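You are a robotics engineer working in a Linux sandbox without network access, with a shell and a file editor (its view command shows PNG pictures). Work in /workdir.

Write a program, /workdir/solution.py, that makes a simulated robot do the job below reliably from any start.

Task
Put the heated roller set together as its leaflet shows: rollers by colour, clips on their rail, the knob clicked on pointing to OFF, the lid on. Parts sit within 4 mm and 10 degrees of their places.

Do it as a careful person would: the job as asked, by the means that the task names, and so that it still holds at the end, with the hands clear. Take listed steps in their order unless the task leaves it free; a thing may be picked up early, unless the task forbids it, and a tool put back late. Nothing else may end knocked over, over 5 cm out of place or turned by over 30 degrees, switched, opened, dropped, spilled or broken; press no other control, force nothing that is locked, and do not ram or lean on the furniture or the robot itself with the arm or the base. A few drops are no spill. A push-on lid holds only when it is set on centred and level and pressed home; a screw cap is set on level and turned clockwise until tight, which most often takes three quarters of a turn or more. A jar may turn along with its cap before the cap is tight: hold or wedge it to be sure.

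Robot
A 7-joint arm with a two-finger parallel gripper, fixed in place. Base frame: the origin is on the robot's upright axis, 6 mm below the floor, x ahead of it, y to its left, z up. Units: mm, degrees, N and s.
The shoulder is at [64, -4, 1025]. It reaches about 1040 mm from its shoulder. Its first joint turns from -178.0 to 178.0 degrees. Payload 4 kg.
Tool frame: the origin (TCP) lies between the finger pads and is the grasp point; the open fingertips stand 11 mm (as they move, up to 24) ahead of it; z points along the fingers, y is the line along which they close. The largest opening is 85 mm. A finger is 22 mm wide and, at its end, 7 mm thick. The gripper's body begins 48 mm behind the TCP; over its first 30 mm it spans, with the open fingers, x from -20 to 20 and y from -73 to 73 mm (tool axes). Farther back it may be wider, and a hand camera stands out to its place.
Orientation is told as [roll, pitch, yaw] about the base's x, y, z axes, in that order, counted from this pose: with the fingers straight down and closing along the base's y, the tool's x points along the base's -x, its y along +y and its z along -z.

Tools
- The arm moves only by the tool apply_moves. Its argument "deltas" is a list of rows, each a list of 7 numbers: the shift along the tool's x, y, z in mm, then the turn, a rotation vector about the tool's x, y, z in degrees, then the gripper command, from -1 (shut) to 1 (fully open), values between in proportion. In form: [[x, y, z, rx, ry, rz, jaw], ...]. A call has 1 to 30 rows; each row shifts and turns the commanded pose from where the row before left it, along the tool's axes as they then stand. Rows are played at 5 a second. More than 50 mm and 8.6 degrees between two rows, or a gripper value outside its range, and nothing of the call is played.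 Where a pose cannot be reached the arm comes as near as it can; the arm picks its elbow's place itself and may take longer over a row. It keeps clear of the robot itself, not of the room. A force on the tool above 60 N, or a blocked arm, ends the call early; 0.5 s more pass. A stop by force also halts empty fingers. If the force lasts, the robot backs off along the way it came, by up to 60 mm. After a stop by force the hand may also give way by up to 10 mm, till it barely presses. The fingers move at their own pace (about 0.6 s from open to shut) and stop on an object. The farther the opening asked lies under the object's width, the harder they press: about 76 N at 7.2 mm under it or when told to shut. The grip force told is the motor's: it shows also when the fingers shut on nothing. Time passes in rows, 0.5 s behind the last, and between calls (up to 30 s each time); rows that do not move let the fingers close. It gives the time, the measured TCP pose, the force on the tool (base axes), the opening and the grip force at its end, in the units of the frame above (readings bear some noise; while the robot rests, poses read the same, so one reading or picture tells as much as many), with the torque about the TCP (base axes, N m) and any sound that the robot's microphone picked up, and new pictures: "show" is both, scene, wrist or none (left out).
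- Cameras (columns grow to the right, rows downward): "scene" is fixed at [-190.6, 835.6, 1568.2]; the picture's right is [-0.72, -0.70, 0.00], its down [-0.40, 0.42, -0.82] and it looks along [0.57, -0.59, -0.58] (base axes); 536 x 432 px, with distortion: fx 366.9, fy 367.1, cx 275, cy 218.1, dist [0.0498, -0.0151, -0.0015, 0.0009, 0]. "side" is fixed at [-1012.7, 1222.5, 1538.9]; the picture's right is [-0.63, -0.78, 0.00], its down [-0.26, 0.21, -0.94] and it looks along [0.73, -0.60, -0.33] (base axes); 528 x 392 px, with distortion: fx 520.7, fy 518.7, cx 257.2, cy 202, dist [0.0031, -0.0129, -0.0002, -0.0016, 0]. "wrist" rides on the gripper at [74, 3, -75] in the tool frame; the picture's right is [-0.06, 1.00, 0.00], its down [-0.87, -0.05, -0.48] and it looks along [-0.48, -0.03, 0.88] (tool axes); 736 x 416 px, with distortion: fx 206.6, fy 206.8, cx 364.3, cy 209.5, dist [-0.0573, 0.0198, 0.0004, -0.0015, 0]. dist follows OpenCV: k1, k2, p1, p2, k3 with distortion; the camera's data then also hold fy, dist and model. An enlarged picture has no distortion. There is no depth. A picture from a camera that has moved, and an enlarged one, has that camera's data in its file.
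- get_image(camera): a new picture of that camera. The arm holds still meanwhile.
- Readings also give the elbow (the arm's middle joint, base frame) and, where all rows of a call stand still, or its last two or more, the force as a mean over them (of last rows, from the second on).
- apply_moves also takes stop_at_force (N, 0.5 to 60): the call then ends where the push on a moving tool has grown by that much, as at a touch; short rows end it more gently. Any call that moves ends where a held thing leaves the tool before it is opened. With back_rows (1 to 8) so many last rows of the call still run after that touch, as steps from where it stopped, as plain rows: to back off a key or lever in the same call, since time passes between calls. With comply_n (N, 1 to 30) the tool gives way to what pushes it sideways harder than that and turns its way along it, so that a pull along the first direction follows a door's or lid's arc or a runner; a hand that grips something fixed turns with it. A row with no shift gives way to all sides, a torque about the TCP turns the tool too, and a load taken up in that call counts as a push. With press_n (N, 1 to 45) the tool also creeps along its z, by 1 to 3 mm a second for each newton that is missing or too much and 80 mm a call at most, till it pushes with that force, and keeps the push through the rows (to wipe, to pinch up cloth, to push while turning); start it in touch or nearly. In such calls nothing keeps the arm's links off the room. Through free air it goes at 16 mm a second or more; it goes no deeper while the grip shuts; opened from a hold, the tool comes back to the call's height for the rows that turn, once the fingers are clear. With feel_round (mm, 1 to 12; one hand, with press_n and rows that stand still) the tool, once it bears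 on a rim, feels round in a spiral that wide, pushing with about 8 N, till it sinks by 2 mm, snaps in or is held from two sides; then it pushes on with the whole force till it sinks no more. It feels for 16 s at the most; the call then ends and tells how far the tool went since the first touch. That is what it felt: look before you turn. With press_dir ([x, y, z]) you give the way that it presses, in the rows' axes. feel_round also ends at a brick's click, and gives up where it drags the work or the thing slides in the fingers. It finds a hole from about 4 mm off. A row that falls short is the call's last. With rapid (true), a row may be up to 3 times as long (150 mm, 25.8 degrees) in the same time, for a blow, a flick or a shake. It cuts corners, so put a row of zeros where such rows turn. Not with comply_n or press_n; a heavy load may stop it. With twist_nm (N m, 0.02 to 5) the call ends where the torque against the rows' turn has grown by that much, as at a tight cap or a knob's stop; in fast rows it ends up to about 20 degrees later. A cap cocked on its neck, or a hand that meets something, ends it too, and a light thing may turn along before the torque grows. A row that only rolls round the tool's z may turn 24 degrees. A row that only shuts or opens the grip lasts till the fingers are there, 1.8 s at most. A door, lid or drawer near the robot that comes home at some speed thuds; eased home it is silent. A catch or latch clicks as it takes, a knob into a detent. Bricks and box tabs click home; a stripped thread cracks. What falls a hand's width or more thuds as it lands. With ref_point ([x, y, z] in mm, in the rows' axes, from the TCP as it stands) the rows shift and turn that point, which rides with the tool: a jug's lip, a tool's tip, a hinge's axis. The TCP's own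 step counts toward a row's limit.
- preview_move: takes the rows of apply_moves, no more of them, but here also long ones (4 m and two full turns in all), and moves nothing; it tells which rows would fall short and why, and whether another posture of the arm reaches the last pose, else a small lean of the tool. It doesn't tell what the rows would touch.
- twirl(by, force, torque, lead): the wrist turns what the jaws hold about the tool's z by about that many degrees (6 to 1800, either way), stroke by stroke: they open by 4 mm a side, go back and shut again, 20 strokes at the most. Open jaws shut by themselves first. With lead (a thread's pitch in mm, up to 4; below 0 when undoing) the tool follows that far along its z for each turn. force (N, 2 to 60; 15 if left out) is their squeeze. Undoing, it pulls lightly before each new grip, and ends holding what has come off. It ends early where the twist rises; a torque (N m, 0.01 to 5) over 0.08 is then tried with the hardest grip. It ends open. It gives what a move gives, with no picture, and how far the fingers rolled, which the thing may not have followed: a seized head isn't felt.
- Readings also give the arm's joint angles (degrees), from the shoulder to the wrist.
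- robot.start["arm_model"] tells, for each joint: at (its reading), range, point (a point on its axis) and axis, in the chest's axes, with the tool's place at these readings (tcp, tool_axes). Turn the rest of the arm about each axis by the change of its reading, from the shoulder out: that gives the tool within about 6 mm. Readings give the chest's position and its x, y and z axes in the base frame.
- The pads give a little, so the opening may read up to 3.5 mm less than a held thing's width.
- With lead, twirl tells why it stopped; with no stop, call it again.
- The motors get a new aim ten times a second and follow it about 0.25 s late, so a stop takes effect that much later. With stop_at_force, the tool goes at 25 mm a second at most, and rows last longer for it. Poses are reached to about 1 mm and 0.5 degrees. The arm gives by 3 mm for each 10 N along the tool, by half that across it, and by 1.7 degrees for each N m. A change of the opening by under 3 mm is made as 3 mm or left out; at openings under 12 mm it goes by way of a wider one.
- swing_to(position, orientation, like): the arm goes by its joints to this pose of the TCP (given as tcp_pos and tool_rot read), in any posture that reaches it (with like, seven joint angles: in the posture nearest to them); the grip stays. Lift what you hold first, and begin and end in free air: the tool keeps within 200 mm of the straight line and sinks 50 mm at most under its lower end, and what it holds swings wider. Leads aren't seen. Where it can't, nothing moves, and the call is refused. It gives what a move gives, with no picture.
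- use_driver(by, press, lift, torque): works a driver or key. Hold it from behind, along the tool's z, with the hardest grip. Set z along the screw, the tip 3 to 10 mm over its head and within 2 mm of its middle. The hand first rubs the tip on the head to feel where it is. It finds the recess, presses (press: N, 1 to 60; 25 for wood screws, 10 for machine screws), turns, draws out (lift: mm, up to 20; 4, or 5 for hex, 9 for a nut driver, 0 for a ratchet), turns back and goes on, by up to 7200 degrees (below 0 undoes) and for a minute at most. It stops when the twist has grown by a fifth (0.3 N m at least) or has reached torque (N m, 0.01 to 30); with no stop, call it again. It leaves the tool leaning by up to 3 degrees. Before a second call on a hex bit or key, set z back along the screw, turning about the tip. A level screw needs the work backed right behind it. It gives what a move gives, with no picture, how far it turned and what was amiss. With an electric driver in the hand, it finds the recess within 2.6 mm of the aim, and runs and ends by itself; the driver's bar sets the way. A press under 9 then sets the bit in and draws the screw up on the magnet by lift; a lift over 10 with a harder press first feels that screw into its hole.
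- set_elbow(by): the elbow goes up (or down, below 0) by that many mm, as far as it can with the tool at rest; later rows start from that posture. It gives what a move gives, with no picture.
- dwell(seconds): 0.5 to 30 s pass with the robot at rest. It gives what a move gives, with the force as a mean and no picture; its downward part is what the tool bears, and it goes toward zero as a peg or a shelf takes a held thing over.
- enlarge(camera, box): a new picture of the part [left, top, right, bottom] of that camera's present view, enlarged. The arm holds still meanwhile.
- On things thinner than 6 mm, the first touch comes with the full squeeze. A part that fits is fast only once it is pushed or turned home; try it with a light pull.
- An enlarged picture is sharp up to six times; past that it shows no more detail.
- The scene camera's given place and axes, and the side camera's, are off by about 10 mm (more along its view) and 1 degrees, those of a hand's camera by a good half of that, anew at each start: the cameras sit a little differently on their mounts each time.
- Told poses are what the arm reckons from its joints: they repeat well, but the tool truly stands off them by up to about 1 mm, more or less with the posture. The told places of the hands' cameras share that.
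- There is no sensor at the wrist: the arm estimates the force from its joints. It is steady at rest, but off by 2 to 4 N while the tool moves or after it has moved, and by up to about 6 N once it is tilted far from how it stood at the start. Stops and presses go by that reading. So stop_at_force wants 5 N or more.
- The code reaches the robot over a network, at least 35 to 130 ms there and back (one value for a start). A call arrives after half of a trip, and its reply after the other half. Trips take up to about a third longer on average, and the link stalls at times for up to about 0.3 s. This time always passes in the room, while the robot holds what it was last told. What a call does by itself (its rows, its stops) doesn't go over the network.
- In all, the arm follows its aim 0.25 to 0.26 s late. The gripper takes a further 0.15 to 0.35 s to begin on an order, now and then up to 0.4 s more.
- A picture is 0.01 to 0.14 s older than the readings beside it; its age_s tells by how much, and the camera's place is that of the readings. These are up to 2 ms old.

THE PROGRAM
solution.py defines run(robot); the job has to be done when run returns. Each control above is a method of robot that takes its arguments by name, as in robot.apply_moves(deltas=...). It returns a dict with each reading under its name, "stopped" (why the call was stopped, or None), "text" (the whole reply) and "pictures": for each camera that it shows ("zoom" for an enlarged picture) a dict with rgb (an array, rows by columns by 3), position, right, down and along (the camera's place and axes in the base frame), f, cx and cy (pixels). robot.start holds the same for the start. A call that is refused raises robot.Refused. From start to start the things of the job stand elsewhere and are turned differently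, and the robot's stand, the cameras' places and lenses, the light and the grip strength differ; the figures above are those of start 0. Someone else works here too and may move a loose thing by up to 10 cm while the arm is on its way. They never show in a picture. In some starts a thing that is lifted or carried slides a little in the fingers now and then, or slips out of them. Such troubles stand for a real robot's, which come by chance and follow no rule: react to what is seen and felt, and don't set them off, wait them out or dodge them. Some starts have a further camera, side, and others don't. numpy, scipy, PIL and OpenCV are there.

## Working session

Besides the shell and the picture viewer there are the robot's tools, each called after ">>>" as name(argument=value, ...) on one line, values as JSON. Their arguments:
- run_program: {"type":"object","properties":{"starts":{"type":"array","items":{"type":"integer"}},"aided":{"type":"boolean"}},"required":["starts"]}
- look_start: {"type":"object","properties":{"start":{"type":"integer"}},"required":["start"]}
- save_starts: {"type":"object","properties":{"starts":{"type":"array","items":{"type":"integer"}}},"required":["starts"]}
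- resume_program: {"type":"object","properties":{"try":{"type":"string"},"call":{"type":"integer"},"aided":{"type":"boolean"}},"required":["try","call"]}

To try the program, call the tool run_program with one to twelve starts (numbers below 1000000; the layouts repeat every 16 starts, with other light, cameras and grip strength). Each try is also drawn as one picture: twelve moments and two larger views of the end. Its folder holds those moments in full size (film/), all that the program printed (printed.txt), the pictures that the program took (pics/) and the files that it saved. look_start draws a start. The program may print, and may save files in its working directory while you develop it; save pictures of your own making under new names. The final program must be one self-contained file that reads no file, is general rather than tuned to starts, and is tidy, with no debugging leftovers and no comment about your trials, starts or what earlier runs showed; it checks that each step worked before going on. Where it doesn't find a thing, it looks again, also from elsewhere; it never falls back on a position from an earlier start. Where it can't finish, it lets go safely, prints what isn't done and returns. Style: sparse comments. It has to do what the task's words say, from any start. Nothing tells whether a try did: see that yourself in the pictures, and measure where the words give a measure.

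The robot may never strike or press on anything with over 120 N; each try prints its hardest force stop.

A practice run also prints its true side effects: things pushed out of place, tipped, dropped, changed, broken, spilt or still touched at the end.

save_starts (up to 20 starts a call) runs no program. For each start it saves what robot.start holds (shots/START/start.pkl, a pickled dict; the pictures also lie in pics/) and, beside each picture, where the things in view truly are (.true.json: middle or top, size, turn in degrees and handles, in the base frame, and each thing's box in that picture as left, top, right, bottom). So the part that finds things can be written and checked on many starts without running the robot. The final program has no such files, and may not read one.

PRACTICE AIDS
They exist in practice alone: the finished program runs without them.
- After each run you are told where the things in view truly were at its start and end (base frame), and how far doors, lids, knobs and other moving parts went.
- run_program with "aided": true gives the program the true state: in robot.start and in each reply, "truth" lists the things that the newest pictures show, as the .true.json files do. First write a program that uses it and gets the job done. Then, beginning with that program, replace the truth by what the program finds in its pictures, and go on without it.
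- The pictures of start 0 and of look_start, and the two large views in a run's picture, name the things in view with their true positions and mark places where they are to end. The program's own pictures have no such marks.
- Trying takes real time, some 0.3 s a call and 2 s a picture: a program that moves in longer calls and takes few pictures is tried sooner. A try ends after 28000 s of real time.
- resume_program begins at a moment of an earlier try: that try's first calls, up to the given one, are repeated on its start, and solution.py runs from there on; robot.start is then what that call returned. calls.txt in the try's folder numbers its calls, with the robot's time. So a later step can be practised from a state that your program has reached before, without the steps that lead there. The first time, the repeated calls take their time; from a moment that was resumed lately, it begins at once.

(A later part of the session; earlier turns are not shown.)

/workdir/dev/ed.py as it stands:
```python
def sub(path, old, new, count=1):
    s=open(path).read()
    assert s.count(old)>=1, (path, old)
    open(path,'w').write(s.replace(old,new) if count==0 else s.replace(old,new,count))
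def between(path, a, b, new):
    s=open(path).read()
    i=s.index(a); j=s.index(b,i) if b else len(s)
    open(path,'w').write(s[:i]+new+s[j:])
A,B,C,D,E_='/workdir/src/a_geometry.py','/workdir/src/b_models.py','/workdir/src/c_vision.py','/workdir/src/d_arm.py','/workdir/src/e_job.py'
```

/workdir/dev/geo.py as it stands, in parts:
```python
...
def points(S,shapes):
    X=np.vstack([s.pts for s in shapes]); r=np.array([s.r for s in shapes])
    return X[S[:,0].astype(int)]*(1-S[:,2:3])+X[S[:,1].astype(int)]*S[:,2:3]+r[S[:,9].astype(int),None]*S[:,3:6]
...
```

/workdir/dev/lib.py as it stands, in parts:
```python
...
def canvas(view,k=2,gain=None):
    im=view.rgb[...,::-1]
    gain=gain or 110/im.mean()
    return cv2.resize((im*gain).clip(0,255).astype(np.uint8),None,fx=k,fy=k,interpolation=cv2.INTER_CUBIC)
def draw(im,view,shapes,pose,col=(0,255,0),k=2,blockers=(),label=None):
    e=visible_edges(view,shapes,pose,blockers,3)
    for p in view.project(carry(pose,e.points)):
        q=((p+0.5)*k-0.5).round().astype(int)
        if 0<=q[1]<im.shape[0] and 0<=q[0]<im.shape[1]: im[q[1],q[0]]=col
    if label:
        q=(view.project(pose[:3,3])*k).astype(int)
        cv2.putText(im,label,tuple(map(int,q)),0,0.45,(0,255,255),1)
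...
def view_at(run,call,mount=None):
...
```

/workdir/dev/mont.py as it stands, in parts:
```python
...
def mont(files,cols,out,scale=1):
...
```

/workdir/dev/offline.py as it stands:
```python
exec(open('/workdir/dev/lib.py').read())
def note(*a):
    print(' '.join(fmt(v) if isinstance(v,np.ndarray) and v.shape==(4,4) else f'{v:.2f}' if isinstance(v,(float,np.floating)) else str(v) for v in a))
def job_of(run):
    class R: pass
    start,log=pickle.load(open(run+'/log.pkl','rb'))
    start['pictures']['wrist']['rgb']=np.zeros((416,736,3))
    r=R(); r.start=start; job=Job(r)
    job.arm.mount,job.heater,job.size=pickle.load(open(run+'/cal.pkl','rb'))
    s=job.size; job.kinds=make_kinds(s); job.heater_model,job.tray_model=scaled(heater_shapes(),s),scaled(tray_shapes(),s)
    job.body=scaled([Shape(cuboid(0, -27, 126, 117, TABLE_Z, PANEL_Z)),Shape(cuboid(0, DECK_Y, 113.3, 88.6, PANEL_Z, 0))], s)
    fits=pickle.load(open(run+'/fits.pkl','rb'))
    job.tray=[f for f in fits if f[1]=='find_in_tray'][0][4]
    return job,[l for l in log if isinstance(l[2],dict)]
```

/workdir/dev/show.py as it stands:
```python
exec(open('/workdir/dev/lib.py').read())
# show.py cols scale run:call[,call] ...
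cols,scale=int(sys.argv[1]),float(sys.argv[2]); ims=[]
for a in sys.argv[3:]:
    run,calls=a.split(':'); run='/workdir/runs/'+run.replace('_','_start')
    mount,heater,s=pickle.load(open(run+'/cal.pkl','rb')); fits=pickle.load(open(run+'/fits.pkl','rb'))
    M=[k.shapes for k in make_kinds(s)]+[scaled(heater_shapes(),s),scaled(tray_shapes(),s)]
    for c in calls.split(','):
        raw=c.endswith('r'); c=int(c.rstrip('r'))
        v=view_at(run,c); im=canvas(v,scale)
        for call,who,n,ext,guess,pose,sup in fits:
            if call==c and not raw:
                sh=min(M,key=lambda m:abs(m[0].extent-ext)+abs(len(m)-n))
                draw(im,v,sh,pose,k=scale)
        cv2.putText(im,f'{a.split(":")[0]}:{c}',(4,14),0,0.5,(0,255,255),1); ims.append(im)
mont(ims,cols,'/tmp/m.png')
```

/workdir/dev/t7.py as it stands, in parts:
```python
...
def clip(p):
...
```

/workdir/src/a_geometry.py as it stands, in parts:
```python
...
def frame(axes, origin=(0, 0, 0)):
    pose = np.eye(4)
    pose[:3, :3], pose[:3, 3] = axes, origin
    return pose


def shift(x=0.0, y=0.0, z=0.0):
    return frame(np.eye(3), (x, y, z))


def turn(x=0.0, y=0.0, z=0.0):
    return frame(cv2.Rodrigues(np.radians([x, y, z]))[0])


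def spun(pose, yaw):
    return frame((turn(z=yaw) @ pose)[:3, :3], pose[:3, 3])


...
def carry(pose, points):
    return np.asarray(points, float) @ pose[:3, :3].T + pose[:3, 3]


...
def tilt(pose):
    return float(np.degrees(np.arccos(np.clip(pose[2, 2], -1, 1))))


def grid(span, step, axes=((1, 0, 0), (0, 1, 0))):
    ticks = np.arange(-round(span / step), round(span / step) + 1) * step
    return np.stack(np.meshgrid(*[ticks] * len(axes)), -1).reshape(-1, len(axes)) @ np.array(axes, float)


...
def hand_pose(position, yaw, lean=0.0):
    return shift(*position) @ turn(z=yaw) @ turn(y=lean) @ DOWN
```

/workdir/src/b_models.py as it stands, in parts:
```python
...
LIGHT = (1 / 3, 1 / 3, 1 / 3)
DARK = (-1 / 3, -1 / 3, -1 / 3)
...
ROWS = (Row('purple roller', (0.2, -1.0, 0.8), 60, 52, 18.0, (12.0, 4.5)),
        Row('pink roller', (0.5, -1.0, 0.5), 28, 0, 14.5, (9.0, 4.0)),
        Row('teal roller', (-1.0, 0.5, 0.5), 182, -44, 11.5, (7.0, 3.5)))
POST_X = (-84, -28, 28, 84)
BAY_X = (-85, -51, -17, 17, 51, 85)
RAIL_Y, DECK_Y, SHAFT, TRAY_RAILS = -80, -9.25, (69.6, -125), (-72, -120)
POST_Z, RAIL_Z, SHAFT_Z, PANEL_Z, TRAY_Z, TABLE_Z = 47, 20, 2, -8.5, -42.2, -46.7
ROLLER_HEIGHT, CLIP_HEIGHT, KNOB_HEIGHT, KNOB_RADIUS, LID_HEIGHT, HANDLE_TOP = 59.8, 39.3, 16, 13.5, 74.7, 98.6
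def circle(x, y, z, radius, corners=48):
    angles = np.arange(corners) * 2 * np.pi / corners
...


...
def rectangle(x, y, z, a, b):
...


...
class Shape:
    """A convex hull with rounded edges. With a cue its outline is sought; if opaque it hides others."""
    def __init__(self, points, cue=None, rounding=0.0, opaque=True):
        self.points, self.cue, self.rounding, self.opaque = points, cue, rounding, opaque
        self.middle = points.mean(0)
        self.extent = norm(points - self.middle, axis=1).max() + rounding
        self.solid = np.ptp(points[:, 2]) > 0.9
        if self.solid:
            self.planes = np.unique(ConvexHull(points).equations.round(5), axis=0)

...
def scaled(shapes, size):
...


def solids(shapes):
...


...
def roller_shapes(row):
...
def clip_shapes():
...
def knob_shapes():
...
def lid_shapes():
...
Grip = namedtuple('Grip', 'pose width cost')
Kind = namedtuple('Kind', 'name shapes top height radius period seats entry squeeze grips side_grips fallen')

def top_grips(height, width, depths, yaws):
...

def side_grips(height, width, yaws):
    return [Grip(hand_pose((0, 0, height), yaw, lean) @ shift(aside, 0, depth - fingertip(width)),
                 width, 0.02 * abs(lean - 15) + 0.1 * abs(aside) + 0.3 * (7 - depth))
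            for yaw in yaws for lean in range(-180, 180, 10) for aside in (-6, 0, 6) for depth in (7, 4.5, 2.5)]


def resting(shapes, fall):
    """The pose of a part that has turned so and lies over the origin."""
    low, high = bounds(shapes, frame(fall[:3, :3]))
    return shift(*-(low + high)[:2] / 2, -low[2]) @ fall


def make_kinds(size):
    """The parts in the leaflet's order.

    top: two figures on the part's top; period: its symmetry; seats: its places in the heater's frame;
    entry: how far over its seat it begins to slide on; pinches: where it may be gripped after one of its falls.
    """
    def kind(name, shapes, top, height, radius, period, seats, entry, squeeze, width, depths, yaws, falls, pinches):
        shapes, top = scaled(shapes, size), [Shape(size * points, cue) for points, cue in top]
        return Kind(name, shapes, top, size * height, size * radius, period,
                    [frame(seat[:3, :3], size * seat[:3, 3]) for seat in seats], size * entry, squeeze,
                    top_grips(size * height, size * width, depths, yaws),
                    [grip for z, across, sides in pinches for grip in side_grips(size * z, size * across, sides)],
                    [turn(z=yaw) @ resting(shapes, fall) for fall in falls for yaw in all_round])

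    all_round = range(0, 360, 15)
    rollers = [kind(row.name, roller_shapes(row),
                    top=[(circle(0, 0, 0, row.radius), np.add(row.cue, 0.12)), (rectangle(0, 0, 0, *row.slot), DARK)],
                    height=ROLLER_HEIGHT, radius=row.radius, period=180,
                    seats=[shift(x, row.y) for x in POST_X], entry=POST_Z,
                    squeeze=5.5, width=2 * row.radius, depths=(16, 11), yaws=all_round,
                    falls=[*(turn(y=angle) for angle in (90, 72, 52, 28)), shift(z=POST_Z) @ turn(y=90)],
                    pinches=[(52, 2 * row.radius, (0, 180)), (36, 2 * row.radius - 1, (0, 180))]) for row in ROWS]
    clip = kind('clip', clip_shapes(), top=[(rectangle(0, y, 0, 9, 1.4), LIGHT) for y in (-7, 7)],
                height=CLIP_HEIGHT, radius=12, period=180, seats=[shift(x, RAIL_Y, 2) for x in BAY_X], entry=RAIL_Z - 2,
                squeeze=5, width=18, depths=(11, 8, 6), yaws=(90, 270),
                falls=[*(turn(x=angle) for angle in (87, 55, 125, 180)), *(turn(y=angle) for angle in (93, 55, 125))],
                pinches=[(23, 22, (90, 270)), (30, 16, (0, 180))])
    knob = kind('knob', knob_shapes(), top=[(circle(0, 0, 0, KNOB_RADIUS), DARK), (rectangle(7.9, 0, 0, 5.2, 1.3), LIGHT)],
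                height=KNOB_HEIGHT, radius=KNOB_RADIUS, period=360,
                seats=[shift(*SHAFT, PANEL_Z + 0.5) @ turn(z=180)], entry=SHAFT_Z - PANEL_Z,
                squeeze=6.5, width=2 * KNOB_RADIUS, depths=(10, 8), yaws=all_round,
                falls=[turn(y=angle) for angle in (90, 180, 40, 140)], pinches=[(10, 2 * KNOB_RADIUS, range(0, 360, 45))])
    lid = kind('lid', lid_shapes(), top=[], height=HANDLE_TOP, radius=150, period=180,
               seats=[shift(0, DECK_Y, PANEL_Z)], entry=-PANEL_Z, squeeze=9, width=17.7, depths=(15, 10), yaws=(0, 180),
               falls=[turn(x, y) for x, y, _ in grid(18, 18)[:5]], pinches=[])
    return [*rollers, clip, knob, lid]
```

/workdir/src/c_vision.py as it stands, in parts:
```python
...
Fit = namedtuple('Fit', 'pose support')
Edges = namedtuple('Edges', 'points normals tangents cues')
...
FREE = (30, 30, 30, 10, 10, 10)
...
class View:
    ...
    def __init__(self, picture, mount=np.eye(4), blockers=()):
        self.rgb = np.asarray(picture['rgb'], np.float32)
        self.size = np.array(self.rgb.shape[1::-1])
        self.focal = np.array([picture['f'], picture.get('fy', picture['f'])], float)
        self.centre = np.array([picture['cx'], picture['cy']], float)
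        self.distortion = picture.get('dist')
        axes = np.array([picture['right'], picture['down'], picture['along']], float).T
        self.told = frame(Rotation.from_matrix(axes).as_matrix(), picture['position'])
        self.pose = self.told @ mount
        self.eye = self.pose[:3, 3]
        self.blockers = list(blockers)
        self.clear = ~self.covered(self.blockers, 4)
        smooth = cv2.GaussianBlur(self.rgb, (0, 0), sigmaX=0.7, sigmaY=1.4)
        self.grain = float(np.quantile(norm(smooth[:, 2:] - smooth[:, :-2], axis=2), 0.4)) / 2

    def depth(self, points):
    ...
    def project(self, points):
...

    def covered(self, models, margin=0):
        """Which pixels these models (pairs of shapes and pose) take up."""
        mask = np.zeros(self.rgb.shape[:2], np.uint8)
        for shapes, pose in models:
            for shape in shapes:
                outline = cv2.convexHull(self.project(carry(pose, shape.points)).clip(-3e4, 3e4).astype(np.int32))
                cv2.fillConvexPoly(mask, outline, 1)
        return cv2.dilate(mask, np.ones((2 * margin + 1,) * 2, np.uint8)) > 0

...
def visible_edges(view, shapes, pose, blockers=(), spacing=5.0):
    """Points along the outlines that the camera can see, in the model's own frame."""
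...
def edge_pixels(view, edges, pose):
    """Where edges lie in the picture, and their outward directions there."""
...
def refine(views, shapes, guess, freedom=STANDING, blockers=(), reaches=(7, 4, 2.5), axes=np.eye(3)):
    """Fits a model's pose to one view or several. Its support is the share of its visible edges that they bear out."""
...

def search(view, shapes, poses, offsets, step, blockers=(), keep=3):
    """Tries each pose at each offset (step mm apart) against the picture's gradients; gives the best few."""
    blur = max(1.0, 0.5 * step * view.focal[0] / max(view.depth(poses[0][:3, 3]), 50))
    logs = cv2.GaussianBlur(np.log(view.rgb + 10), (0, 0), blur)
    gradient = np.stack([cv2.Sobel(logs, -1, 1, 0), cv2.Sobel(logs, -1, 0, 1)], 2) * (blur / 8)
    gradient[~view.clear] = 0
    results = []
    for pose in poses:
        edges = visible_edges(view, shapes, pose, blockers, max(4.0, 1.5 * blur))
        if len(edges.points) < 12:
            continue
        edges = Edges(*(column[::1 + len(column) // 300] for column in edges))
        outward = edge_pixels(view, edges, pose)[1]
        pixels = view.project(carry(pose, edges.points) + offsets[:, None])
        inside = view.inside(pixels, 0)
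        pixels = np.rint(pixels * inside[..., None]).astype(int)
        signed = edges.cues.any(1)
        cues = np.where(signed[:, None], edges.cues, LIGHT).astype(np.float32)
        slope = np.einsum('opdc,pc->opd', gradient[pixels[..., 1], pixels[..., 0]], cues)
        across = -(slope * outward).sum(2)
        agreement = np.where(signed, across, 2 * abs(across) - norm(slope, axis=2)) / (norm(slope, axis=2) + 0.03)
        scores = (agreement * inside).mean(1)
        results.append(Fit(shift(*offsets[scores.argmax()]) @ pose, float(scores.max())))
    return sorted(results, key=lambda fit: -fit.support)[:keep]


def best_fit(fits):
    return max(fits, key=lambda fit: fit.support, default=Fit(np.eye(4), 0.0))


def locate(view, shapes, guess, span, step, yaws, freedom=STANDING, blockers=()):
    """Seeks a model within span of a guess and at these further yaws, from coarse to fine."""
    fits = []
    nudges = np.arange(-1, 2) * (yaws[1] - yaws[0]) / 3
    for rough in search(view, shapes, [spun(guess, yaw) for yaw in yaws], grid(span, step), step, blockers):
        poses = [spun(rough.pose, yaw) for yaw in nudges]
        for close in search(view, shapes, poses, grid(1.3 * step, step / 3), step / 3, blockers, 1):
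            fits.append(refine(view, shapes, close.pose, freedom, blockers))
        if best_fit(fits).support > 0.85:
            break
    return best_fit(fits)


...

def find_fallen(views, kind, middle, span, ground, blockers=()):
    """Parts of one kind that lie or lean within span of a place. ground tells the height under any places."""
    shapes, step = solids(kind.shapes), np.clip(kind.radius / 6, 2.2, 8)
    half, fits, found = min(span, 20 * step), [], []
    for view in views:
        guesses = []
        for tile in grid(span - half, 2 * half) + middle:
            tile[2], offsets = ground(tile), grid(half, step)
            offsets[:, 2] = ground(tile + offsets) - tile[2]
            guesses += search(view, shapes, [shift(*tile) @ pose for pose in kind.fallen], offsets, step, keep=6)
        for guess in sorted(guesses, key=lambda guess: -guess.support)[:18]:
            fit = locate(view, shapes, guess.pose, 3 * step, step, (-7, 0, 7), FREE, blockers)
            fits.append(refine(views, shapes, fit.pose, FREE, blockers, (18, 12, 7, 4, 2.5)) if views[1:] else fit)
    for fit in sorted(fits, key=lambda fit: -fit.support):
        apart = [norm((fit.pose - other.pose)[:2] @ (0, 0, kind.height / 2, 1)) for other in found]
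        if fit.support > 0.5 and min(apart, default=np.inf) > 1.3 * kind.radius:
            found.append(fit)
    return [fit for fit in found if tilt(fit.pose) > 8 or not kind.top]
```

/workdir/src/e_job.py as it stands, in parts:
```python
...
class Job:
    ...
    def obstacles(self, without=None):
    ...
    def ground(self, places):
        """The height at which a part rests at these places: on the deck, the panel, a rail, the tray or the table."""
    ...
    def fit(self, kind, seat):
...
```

View /tmp/m.png

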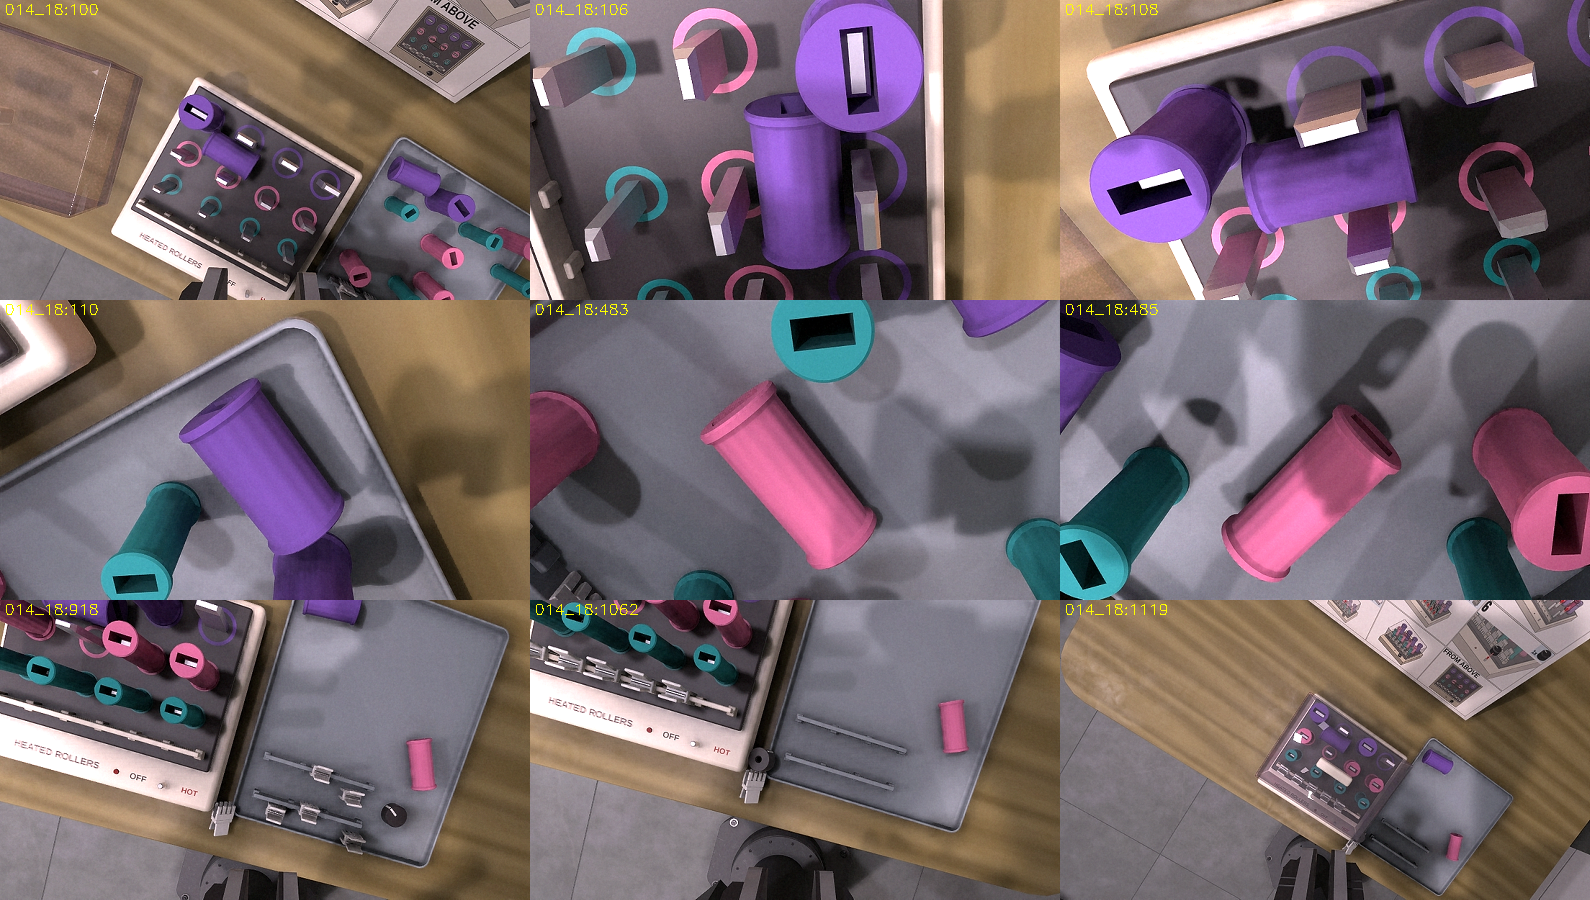

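```bash
cd /workdir && sed -n '/^\[4[89]\]/p;/^\[5[0-8]\]/p' runs/012_start17/notes.txt | cut -c1-260; echo; sed -n '50,58p' runs/012_start17/calls.txt | cut -c1-200; echo; sed -n '50,58p' runs/013_start17/calls.txt | cut -c1-120; python3 dev/digest.py 012 | grep -E '==|in hand|TROUBLE' | cut -c1-130
```

```text
[48] CHECK purple roller <0.3 -0.0 -0.1 | -0.1 0.1 -0.1> 0.69
[50] found purple roller 0.90 0.89
[50] found pink roller 0.92 0.90 0.90 0.87
[50] found teal roller 0.93 0.93 0.93 0.92
[50] tray <-0.0 -1.1 -0.2 | -0.0 0.0 0.0> 0.78
[50]   option (15, 0, 16) 0 5.00 5.00 7.00
[50]   option (15, 0, 16) 180 5.00 5.00 7.00
[50]   option (0, 0, 16) 0 3.84 5.00 5.61
[50]   option (120, 0, 16) 180 5.00 5.00 7.00
[52] hover <1.1 -0.2 -0.6 | 0.0 -0.0 -0.3> 0.86 z -1.11
[52] grounded <0.6 -0.3 0.5 | 0.0 -0.0 -0.3> 0.75
[54] gripped <-0.1 -0.0 0.0 | 0.0 0.1 -0.0> -1.60 21.50 [28.3, 50.0, 5.0, 90.1, -5.8, 40.1, -89.7]
[55] reference <0.1 0.1 0.0 | -0.0 -0.0 0.0> 0.70
[57]   ! apply_moves [408.0, 432.9, 849.3] [0.9, -0.1, -0.1] 27.80 ['stopped in row 30: the held thing left the tool; the commanded pose is now the measured one']
[57] TROUBLE stopped in row 30: the held thing left the tool; the commanded pose is now the measured one <408.0 432.9 849.3 | 109.7 142.5 -0.2> 27.80

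50 109.2 s enlarge
51 116.2 s apply_moves
52 116.3 s enlarge
53 118.2 s apply_moves
54 119.8 s apply_moves
55 119.9 s enlarge
56 121.9 s apply_moves
57 128.3 s apply_moves
58 131.7 s apply_moves

50 105.2 s enlarge
51 111.6 s apply_moves
52 111.7 s enlarge
53 113.7 s apply_moves
54 115.3 s apply_moves
55 115.4 s enlarge
56 116.9 s apply_moves
57 123.5 s apply_moves
58 125.7 s apply_moves
== 012_start9 checks 20 [352] real 750 cpu 73 | 
   [20] TROUBLE the purple roller was no longer where it had been seen <503.0 428.4 839.6 | -151.4 -85.3 -14.8> 44.40
   [345] in hand <-4.1 -0.3 5.7 | 0.1 -0.0 0.3> 0.17 0.90 4.36 395 foot <-0.4 0.7 -7.0 | 0.3 0.0 -0.2>
== 012_start10 checks 20 [341] real 761 cpu 65 | 
   [26] in hand <-1.4 -0.5 1.2 | 0.0 -0.4 0.5> 0.60 0.85 0.92 184 foot <1.0 1.2 -1.4 | 0.3 -0.2 -0.5>
== 012_start11 checks 19 [341] real 760 cpu 65 | a pose was out of reach
   [20] TROUBLE the purple roller was no longer where it had been seen <380.2 464.1 781.0 | 178.6 -5.9 16.9> 41.10
   [31] in hand <-0.3 0.2 4.1 | -0.1 -0.1 -0.4> 0.23 0.80 2.54 191 foot <-0.4 -0.3 -4.0 | 0.2 0.1 0.3>
   [47] in hand <0.2 0.1 4.7 | -0.0 1.0 0.4> 0.36 0.92 3.52 179 foot <1.0 0.1 -4.7 | 0.3 -1.0 -0.4>
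   [339] TROUBLE a pose was out of reach <52.2 627.3 896.3 | -77.9 -151.0 -7.3> 16.30
== 012_start12 checks 20 [383] real 1014 cpu 65 | 
   [42] in hand <-0.7 0.6 0.0 | -0.0 -0.8 -0.1> 0.87 0.94 0.98 177 foot <-1.1 0.8 -0.1 | 0.7 0.4 0.1>
   [322] in hand <-1.7 -0.1 -4.0 | -0.0 -1.2 0.0> 0.21 0.92 3.76 108 foot <-0.3 1.8 4.0 | 1.1 0.3 -0.0>
   [341] TROUBLE the knob would not go onto its seat <244.7 538.3 708.1 | -131.2 -122.5 -1.0> 23.90
== 012_start13 checks 20 [346] real 768 cpu 66 | 
== 012_start14 checks 20 [341] real 749 cpu 64 | 
== 012_start15 checks 20 [359] real 770 cpu 67 | 
   [229] TROUBLE the clip was no longer where it had been seen <484.9 274.5 777.2 | 174.5 44.1 0.3> 25.30
   [250] TROUBLE the clip was no longer where it had been seen <483.9 273.9 777.0 | -174.5 -44.1 -0.2> 25.30
   [255] TROUBLE the clip was no longer where it had been seen <484.4 273.3 776.3 | -174.7 -43.4 -0.2> 25.30
== 012_start17 checks 3 [97] real 265 cpu 44 | no purple roller could be found
   [57] TROUBLE stopped in row 30: the held thing left the tool; the commanded pose is now the measured one <408.0 432.9 849.3 | 1
   [81] TROUBLE no purple roller could be found <461.9 215.5 1061.5 | -156.9 -72.0 -20.4> 36.30
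   [89] TROUBLE no purple roller could be found <461.3 216.0 1061.5 | -156.6 -71.9 -20.5> 36.30
   [97] TROUBLE no purple roller could be found <461.3 215.6 1061.3 | -156.8 -71.9 -20.8> 36.30
== 012_start18 checks 18 [436] real 1234 cpu 71 | the knob would not go onto its seat
   [282] in hand <-1.9 -0.3 0.2 | 0.0 -0.3 0.1> 0.37 0.84 1.54 145 foot <0.3 2.1 -0.2 | 0.3 -0.0 -0.1>
   [322] in hand <-1.2 0.1 -4.6 | 0.0 0.4 -0.0> 0.16 0.67 4.14 105 foot <0.2 1.1 4.6 | -0.4 0.1 0.0>
   [344] TROUBLE the knob would not go onto its seat <242.0 339.5 714.2 | -177.4 -30.3 -0.2> 24.00
   [367] in hand <-0.0 0.1 -5.1 | 0.0 2.0 -0.1> 0.10 0.89 3.77 103 foot <-0.1 -0.2 5.1 | -1.9 0.5 0.1>
   [385] TROUBLE the knob would not go onto its seat <240.3 338.2 722.7 | 177.4 29.7 -2.0> 24.00
   [408] in hand <-0.4 -0.0 -5.0 | 0.0 1.5 -0.1> 0.12 0.77 3.92 107 foot <0.1 0.2 5.0 | -1.5 0.4 0.1>
   [430] TROUBLE the knob would not go onto its seat <241.8 339.0 714.3 | 177.2 29.7 -1.5> 24.00
== 012_start19 checks 20 [430] real 1048 cpu 73 | 
   [324] in hand <-1.6 -0.2 -4.6 | 0.0 1.4 -0.2> 0.21 0.91 4.18 107 foot <0.5 1.3 4.6 | -1.4 0.4 0.2>
   [346] TROUBLE the knob would not go onto its seat <312.2 354.8 740.6 | 172.6 50.3 -0.4> 24.80
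   [369] in hand <-1.2 0.1 -4.7 | 0.0 1.7 -0.1> 0.15 0.88 3.97 110 foot <0.1 0.9 4.7 | -1.6 0.4 0.1>
   [387] TROUBLE the knob would not go onto its seat <312.9 355.5 740.8 | 172.4 50.6 -2.0> 24.80
```

```bash
cd /workdir && sed -n '/^\[9[12][0-9]\]/p;/^\[930\]/p;/^\[106[0-9]\]/p' runs/014_start18/notes.txt | grep strays | cut -c1-100; python3 dev/show.py 3 0.72 014_18:920r,922r,1064r,1066r,1139r,1141r
```

```text
[918] EVENT strays clip 130 [130.0, -108.0, -29.0] 125 0.56 [2.0, -66.0, 16.0] 93 0.53 [127.0, 11.0,
[922] EVENT strays clip 20 standing
[926] EVENT strays clip 20 standing
[930] EVENT strays clip 20 standing
[1062] EVENT strays knob 130 [142.0, -139.0, -19.0] 88 0.88 [113.0, -88.0, -29.0] 90 0.79 [121.0, 32
[1066] EVENT strays knob 20 standing
```

View /tmp/m.png

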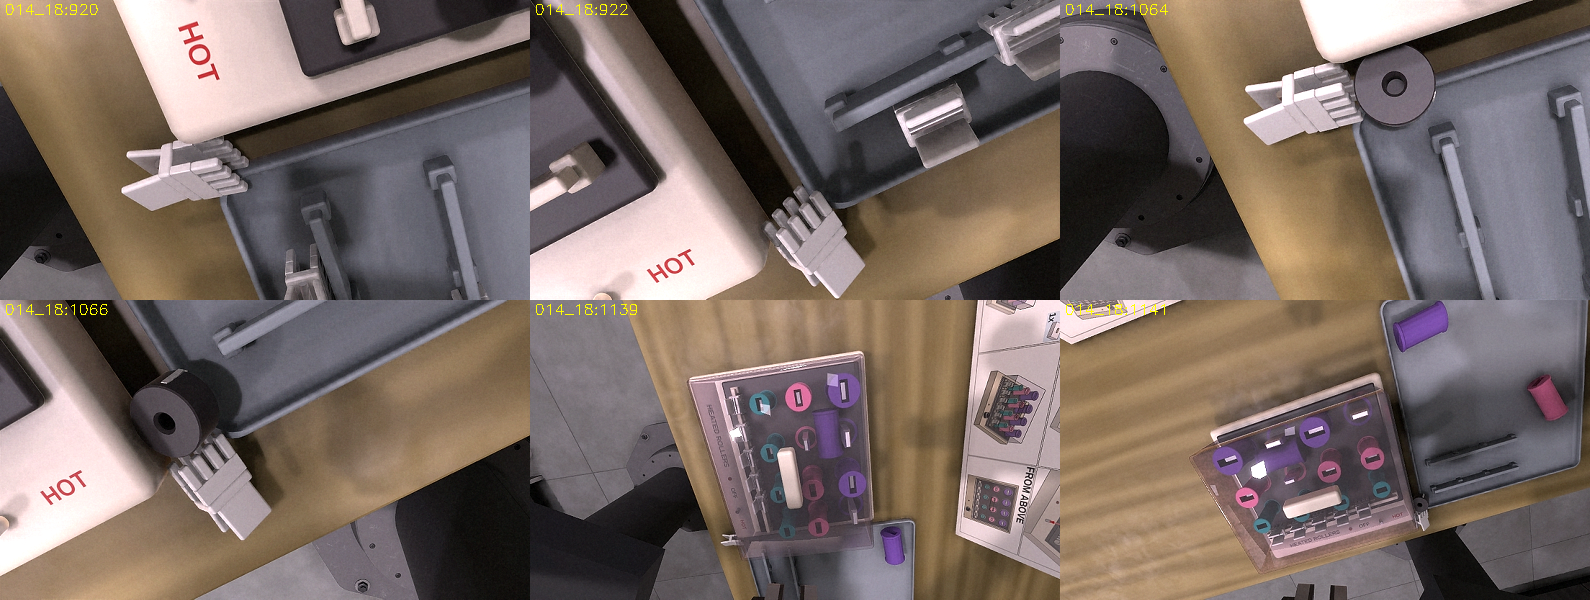

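```bash
cd /workdir && python3 - <<'E'
exec(open('/workdir/dev/ed.py').read())
between(C,'def search(','def best_fit(','''def agreement(view, shapes, pose, offsets, blur, blockers):
    """For each offset of a pose, from -1 to 1, how well the picture's gradients follow the model's outlines."""
    edges = visible_edges(view, shapes, pose, blockers, max(4.0, 1.5 * blur))
    if len(edges.points) < 12:
        return np.zeros(len(offsets))
    edges = Edges(*(column[::1 + len(column) // 200] for column in edges))
    pixels = view.project(carry(pose, edges.points) + offsets[:, None])
    inside = view.inside(pixels, 0)
    pixels = np.rint(pixels * inside[..., None]).astype(int)
    signed = edges.cues.any(1)
    cues = np.where(signed[:, None], edges.cues, LIGHT).astype(np.float32)
    slope = np.einsum('opdc,pc->opd', view.gradient(blur)[pixels[..., 1], pixels[..., 0]], cues)
    across, steepness = -(slope * edge_pixels(view, edges, pose)[1]).sum(2), norm(slope, axis=2)
    return (inside * np.where(signed, across, 2 * abs(across) - steepness) / (steepness + 0.03)).mean(1)


def search(views, shapes, poses, offsets, step, blockers=(), keep=3):
    """Tries each pose at each offset (step mm apart) against one view or several; gives the best few."""
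    views, results = [views] if isinstance(views, View) else views, []
    blurs = [round(max(1.0, 0.5 * step * view.focal[0] / max(view.depth(poses[0][:3, 3]), 50)), 1) for view in views]
    for pose in poses:
        scores = np.mean([agreement(view, shapes, pose, offsets, blur, blockers) for view, blur in zip(views, blurs)], 0)
        results.append(Fit(shift(*offsets[scores.argmax()]) @ pose, float(scores.max())))
    return sorted(results, key=lambda fit: -fit.support)[:keep]


''')
sub(C,'''    def covered(self''','''    def gradient(self, blur):
        if blur not in self.gradients:
            logs = cv2.GaussianBlur(np.log(self.rgb + 10), (0, 0), blur)
            self.gradients[blur] = np.stack([cv2.Sobel(logs, -1, 1, 0), cv2.Sobel(logs, -1, 0, 1)], 2) * (blur / 8)
            self.gradients[blur][~self.clear] = 0
        return self.gradients[blur]

    def covered(self''')
sub(C,'''        self.blockers = list(blockers)
''','''        self.blockers, self.gradients = list(blockers), {}
''')
sub(C,'def locate(view, shapes','def locate(views, shapes')
sub(C,'in search(view, shapes, [spun(guess','in search(views, shapes, [spun(guess')
sub(C,'in search(view, shapes, poses, grid(1.3','in search(views, shapes, poses, grid(1.3')
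sub(C,'refine(view, shapes, close.pose','refine(views, shapes, close.pose')
E
cat > /tmp/t.py <<'E'
exec(open('/workdir/dev/offline.py').read())
run='runs/014_start18'; job,log=job_of(run); ims=[]
for ki,calls,place in ((3,(920,922),(130,-108,-29)),(4,(1064,1066),(142,-139,-19)),(5,(1139,1141),(17,-16,46))):
    kind=job.kinds[ki]; vs=[view_at(run,c) for c in calls]; mid=carry(job.heater,place)
    shapes, step = solids(kind.shapes), np.clip(kind.radius / 6, 2.2, 8)
    t=time.time()
    mid[2]=job.ground(mid); offs=grid(20,step); offs[:,2]=job.ground(mid+offs)-mid[2]
    offs=np.vstack([offs+(0,0,h) for h in np.arange(0,30,1.5*step)])
    gs=search(vs,shapes,[shift(*mid)@p for p in kind.fallen],offs,step,keep=6); print(kind.name,len(offs),time.time()-t)
    fits=[]
    for g in gs:
        f=refine(vs,shapes,g.pose,FREE,job.obstacles()[1:],(18,12,7,4,2.5)); fits.append(f)
        print(carry(inv(job.heater)@g.pose,(0,0,kind.height/2)).round(),round(tilt(g.pose)),round(g.support,2),'->',carry(inv(job.heater)@f.pose,(0,0,kind.height/2)).round(),round(tilt(f.pose)),round(f.support,2),round(search(vs,shapes,[f.pose],np.zeros((1,3)),1)[0].support,2))
    for v in vs:
        im=canvas(v,1); draw(im,v,shapes,gs[0].pose,(0,0,255),1); draw(im,v,shapes,best_fit(fits).pose,(0,255,0),1); ims.append(cv2.resize(im[58:358,218:518],None,fx=1.7,fy=1.7,interpolation=cv2.INTER_NEAREST))
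mont(ims,3,'/tmp/m.png')
E
python3 /tmp/t.py
```

```text
clip 3610 32.983182191848755
[ 158. -103.  -15.] 125 0.36 -> [ 159. -103.  -15.] 126 0.24 0.25
[ 156. -105.  -16.] 55 0.34 -> [ 155. -106.  -18.] 55 0.24 0.26
[ 131. -107.  -25.] 125 0.34 -> [ 131. -107.  -23.] 121 0.28 0.28
[134. -98. -21.] 125 0.33 -> [134. -99. -22.] 126 0.22 0.28
[ 157. -103.  -15.] 125 0.32 -> [ 156. -103.  -13.] 128 0.28 0.25
[ 158. -103.  -11.] 93 0.32 -> [ 158. -104.  -12.] 93 0.28 0.34
knob 3610 7.277822017669678
[ 142. -139.  -26.] 90 0.55 -> [ 143. -139.  -23.] 85 0.39 0.45
[ 142. -139.  -26.] 90 0.54 -> [ 144. -139.  -23.] 95 0.39 0.46
[ 144. -140.  -25.] 40 0.46 -> [ 144. -140.  -23.] 38 0.16 0.25
[ 144. -140.  -28.] 140 0.46 -> [ 146. -138.  -21.] 127 0.27 0.38
[ 141. -141.  -29.] 90 0.46 -> [ 142. -139.  -25.] 84 0.25 0.44
[ 144. -140.  -28.] 140 0.46 -> [ 145. -138.  -20.] 125 0.26 0.38
lid 75 0.8670215606689453
[  6. -18.  56.] 0 0.36 -> [  5. -17.  43.] 5 0.55 0.25
[  6. -18.  56.] 0 0.36 -> [  5. -17.  43.] 5 0.56 0.25
[  6. -21.  67.] 18 0.32 -> [  5. -24.  59.] 25 0.39 0.16
[  6. -15.  67.] 18 0.3 -> [  5. -15.  61.] 23 0.31 0.15
[  7. -12.  74.] 18 0.27 -> [  9. -12.  57.] 15 0.38 0.19
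[  3. -18.  74.] 18 0.27 -> [  5. -16.  66.] 13 0.41 0.22
```

```bash
cd /workdir && python3 - <<'E'
exec(open('/workdir/dev/offline.py').read())
run='runs/014_start18'; job,log=job_of(run)
def tri(calls,px):
    vs=[view_at(run,c) for c in calls]
    r=least_squares(lambda p:np.concatenate([v.project(carry(job.heater,p))-np.array(q)/0.72 for v,q in zip(vs,px)]),[130,-120,-30]); print(r.x.round(1),r.fun.round(1))
tri((920,922),((190,178),(818-530,235))); tri((1064,1066),((1394-1060,84),(168,122))); tri((1139,1141),((789-530,178),(1312-1060,205)))
print(job.size)
E
```

```text
[ 125.3 -131.7  -26.5] [ 1.6 -1.1  1.3  1.6]
[ 123.3 -109.4  -16.6] [-2.   1.2 -1.6 -1.7]
[ -1.7 -21.3  76.8] [-1.   0.7 -0.9 -1. ]
0.883756679156932
```

```bash
cd /workdir && sed -i 's/(130,-108,-29)/(126,-133,-33)/; s/(142,-139,-19)/(123,-109,-22)/; s/keep=6/keep=3/' /tmp/t.py && python3 /tmp/t.py
```

```text
clip 3610 31.05665111541748
[ 122. -135.  -28.] 87 0.32 -> [ 123. -135.  -30.] 93 0.38 0.32
[ 124. -131.  -24.] 55 0.32 -> [ 124. -131.  -24.] 58 0.34 0.27
[ 123. -133.  -27.] 55 0.32 -> [ 123. -133.  -27.] 58 0.34 0.23
knob 3610 7.549905776977539
[121. -86. -16.] 90 0.56 -> [119. -86. -19.] 86 0.37 0.38
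[120. -86. -16.] 90 0.56 -> [119. -85. -19.] 94 0.37 0.36
[120. -86. -16.] 90 0.55 -> [119. -85. -19.] 94 0.35 0.37
lid 75 0.950408935546875
[  6. -18.  56.] 0 0.36 -> [  5. -17.  43.] 5 0.55 0.25
[  6. -18.  56.] 0 0.36 -> [  5. -17.  43.] 5 0.56 0.25
[  6. -21.  67.] 18 0.32 -> [  5. -24.  59.] 25 0.39 0.16
```

View /tmp/m.png

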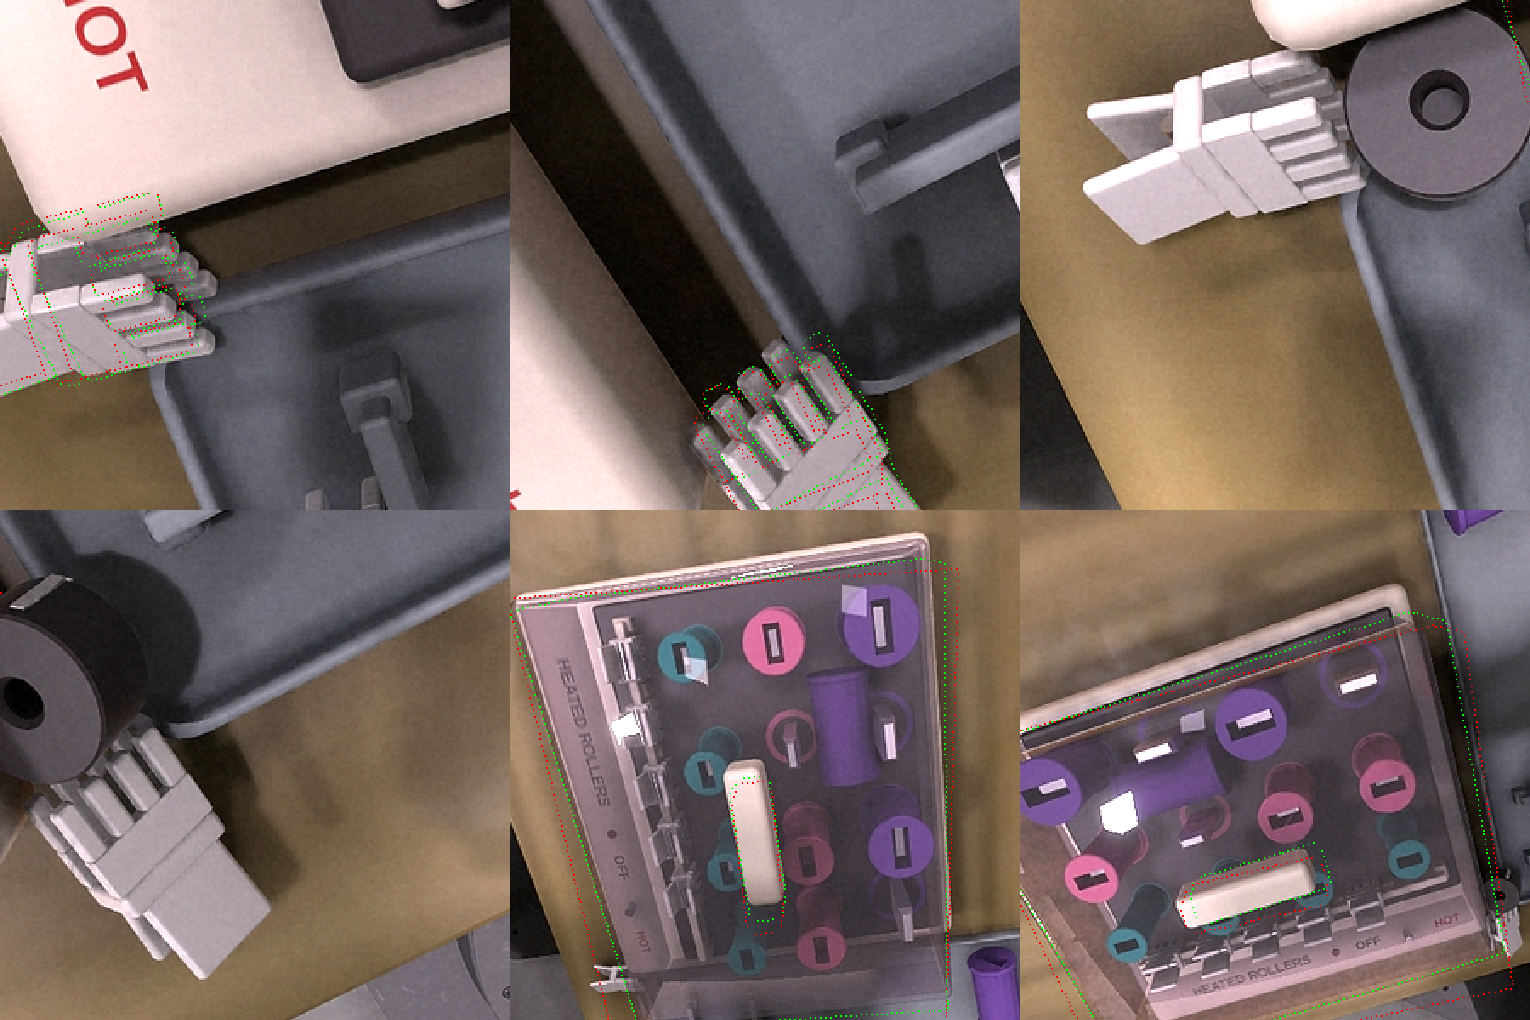

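```bash
cd /workdir && python3 - <<'E'
exec(open('/workdir/dev/ed.py').read())
between(C,'def find_fallen(',None,'''def spot_strays(view, kind, middle, span, ground):
    """Places within span of middle that show the outline of such a part. ground tells the height under any places."""
    poses, guesses, places = tumbles(kind, 30), [], []
    for tile in grid(span - 20, 40) + middle:
        tile[2] = ground(tile) + kind.hull.middle[2] - kind.height / 4
        guesses += search(view, [kind.hull], [shift(*tile) @ pose for pose in poses], grid(20, 4), 4, keep=1)
    for guess in sorted(guesses, key=lambda guess: -guess.support):
        place = carry(guess.pose, kind.hull.middle)
        if guess.support > 0.3 and all(norm(place[:2] - other[:2]) > 30 for other in places):
            places.append(place)
            note('  spot', place, guess.support)
    return places


def fit_stray(views, kind, middle, blockers):
    """The pose of a part that lies near middle, any way up, from several views: by its hull first, then by its details."""
    offsets = np.vstack([grid(16, 4) + (0, 0, height) for height in range(-40, 56, 8)])
    poses = [shift(*middle) @ pose for pose in tumbles(kind, 30)]
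    middle = carry(search(views, [kind.hull], poses, offsets, 4, keep=1)[0].pose, kind.hull.middle)
    poses = [shift(*middle) @ pose for pose in tumbles(kind, 15)]
    guesses = search(views, [kind.hull], poses, grid(6, 3, np.eye(3)), 3, keep=len(poses) // 12)
    guesses = [search(views, kind.core, [guess.pose], grid(3.6, 1.2, np.eye(3)), 1.2, blockers)[0] for guess in guesses]
    return best_fit([refine(views, kind.core, guess.pose, FREE, blockers, (10, 7, 5, 4, 2.5))
                     for guess in sorted(guesses, key=lambda guess: -guess.support)[:12]])


''')
between(B,'def resting(','def make_kinds','''def tumbles(kind, step):
    """The ways in which a part may lie, step degrees apart, with the middle of its hull at the origin."""
    rolls = [0] if kind.round else range(0, 180, step)
    return [turn(z=yaw) @ turn(y=lean) @ turn(z=roll) @ shift(*-kind.hull.middle)
            for lean in range(0, kind.topple + 1, step) for roll in (rolls if lean % 180 else [0])
            for yaw in range(0, 360, step)]


''')
between(B,'def make_kinds',None,'''def make_kinds(size):
    """The parts in the leaflet's order.

    top: two figures on the part's top; period: its symmetry; seats: its places in the heater's frame;
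    entry: how far over its seat it begins to slide on; width, depths, yaws: how it is gripped from above.
    After a fall it is known by its core shapes, leans by topple at the most, and is gripped at one of its pinches.
    """
    def kind(name, shapes, cue, top, height, radius, period, seats, entry, squeeze, width, depths, yaws, topple, pinches):
        shapes = scaled(shapes, size)
        core = [shape for shape in shapes if shape.opaque]
        hull = Shape(np.vstack([shape.points for shape in core]), cue, core[0].rounding)
        return Kind(name, shapes, [Shape(size * points, cue) for points, cue in top], size * height, size * radius, period,
                    [frame(seat[:3, :3], size * seat[:3, 3]) for seat in seats], size * entry, squeeze,
                    top_grips(size * height, size * width, depths, yaws), core, hull, yaws is all_round, topple,
                    [grip for pose, across, sides in pinches
                     for grip in side_grips(frame(pose[:3, :3], size * pose[:3, 3]), size * across, sides)])

    all_round = range(0, 360, 15)
    rollers = [kind(row.name, roller_shapes(row), row.cue,
                    top=[(circle(0, 0, 0, row.radius), np.add(row.cue, 0.12)), (rectangle(0, 0, 0, *row.slot), DARK)],
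                    height=ROLLER_HEIGHT, radius=row.radius, period=180,
                    seats=[shift(x, row.y) for x in POST_X], entry=POST_Z,
                    squeeze=5.5, width=2 * row.radius, depths=(16, 11), yaws=all_round, topple=90,
                    pinches=[*((shift(z=z), 2 * row.radius, (0, 180)) for z in (54, 44, 33)),
                             (shift(z=30) @ turn(x=90), ROLLER_HEIGHT, (0,))]) for row in ROWS]
    clip = kind('clip', clip_shapes(), LIGHT, top=[(rectangle(0, y, 0, 9, 1.4), LIGHT) for y in (-7, 7)],
                height=CLIP_HEIGHT, radius=12, period=180, seats=[shift(x, RAIL_Y, 2) for x in BAY_X], entry=RAIL_Z - 2,
                squeeze=5, width=18, depths=(11, 8, 6), yaws=(90, 270), topple=180,
                pinches=[(shift(z=23), 22, (90, 270)), (shift(z=10), 22, (90, 270)), (shift(z=31), 16, (0, 180)),
                         (shift(z=12), 13, (0, 180)), (shift(z=19.7) @ turn(x=90), CLIP_HEIGHT, (0, 180))])
    knob = kind('knob', knob_shapes(), DARK, top=[(circle(0, 0, 0, KNOB_RADIUS), DARK), (rectangle(7.9, 0, 0, 5.2, 1.3), LIGHT)],
                height=KNOB_HEIGHT, radius=KNOB_RADIUS, period=360,
                seats=[shift(*SHAFT, PANEL_Z + 0.5) @ turn(z=180)], entry=SHAFT_Z - PANEL_Z,
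                squeeze=6.5, width=2 * KNOB_RADIUS, depths=(10, 8), yaws=all_round, topple=180,
                pinches=[(shift(z=10), 2 * KNOB_RADIUS, range(0, 360, 45))])
    lid = kind('lid', lid_shapes(), LIGHT, top=[], height=HANDLE_TOP, radius=150, period=180,
               seats=[shift(0, DECK_Y, PANEL_Z)], entry=-PANEL_Z,
               squeeze=9, width=17.7, depths=(15, 10), yaws=(0, 180), topple=30, pinches=[])
    return [*rollers, clip, knob, lid]


''')
sub(B,"squeeze grips side_grips fallen')","squeeze grips core hull round topple side_grips')")
sub(B,'''def side_grips(height, width, yaws):
    return [Grip(hand_pose((0, 0, height), yaw, lean) @''','''def side_grips(pinch, width, yaws):
    return [Grip(pinch @ hand_pose((0, 0, 0), yaw, lean) @''')
sub(B,'self.middle = points.mean(0)','self.middle = (points.min(0) + points.max(0)) / 2')
E
cat > /tmp/t.py <<'E'
exec(open('/workdir/dev/offline.py').read())
from multiprocessing import Pool
run='runs/014_start18'; job,log=job_of(run); out=[]
def note(*a): out.append(f'{carry(inv(job.heater),a[1])[:2].round()} {a[2]:.2f}')
def one(case):
    ki,wide,wplace,calls,place=case; ims=[]; out.clear()
    kind=job.kinds[ki]; vs=[view_at(run,c) for c in calls]; mid=carry(job.heater,place)
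    t=time.time(); spot_strays(view_at(run,wide),kind,carry(job.heater,wplace),130,job.ground); t1=time.time()
    f=fit_stray(vs,kind,mid,job.obstacles()[1:])
    if ki==5: print(f.support); f=refine(vs,kind.shapes,f.pose,FREE,(),(14,10,7,4,2.5))
    print(kind.name,place,out[:5],'\n   ',round(t1-t),round(time.time()-t1),carry(inv(job.heater)@f.pose,kind.hull.middle).round(),round(tilt(f.pose)),round(f.support,2))
    for v in vs:
        im=canvas(v,1); draw(im,v,kind.shapes if ki==5 else kind.core,f.pose,(0,255,0),1); c=v.project(mid).astype(int).clip(130,v.size-130); ims.append(cv2.resize(im[c[1]-130:c[1]+130,c[0]-130:c[0]+130],None,fx=1.5,fy=1.5,interpolation=cv2.INTER_NEAREST))
    return ims
cases=((3,918,(153,-57,0),(920,922),(126,-133,-33)),(4,1062,(160,-97,0),(1064,1066),(123,-109,-22)),(5,1119,(-15,-11,0),(1139,1141),(0,-20,70)),(0,100,(4,40,0),(106,108),(-32,24,16)))
with Pool(4) as p: mont(sum(p.map(one,cases),[]),4,'/tmp/m.png')
E
nproc; OMP_NUM_THREADS=1 python3 /tmp/t.py
```

```text
2
purple roller (-32, 24, 16) ['[-78.  48.] 0.77', '[-31.  25.] 0.76', '[23. 46.] 0.66', '[81. 46.] 0.57', '[156. 106.] 0.54'] 
    10 8 [-31.  25.  15.] 89 0.69
0.9565217391304348
lid (0, -20, 70) ['[  1. -22.] 0.87', '[-68. -96.] 0.68', '[69. 77.] 0.68', '[-37. -93.] 0.67', '[ 49. -94.] 0.63'] 
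    11 8 [ -0. -20.  73.] 2 0.66
clip (126, -133, -33) ['[ 124. -134.] 0.81', '[110.  65.] 0.76', '[104. -23.] 0.75', '[110.  21.] 0.74', '[211. -58.] 0.73'] 
    32 27 [ 123. -133.  -26.] 103 0.75
```

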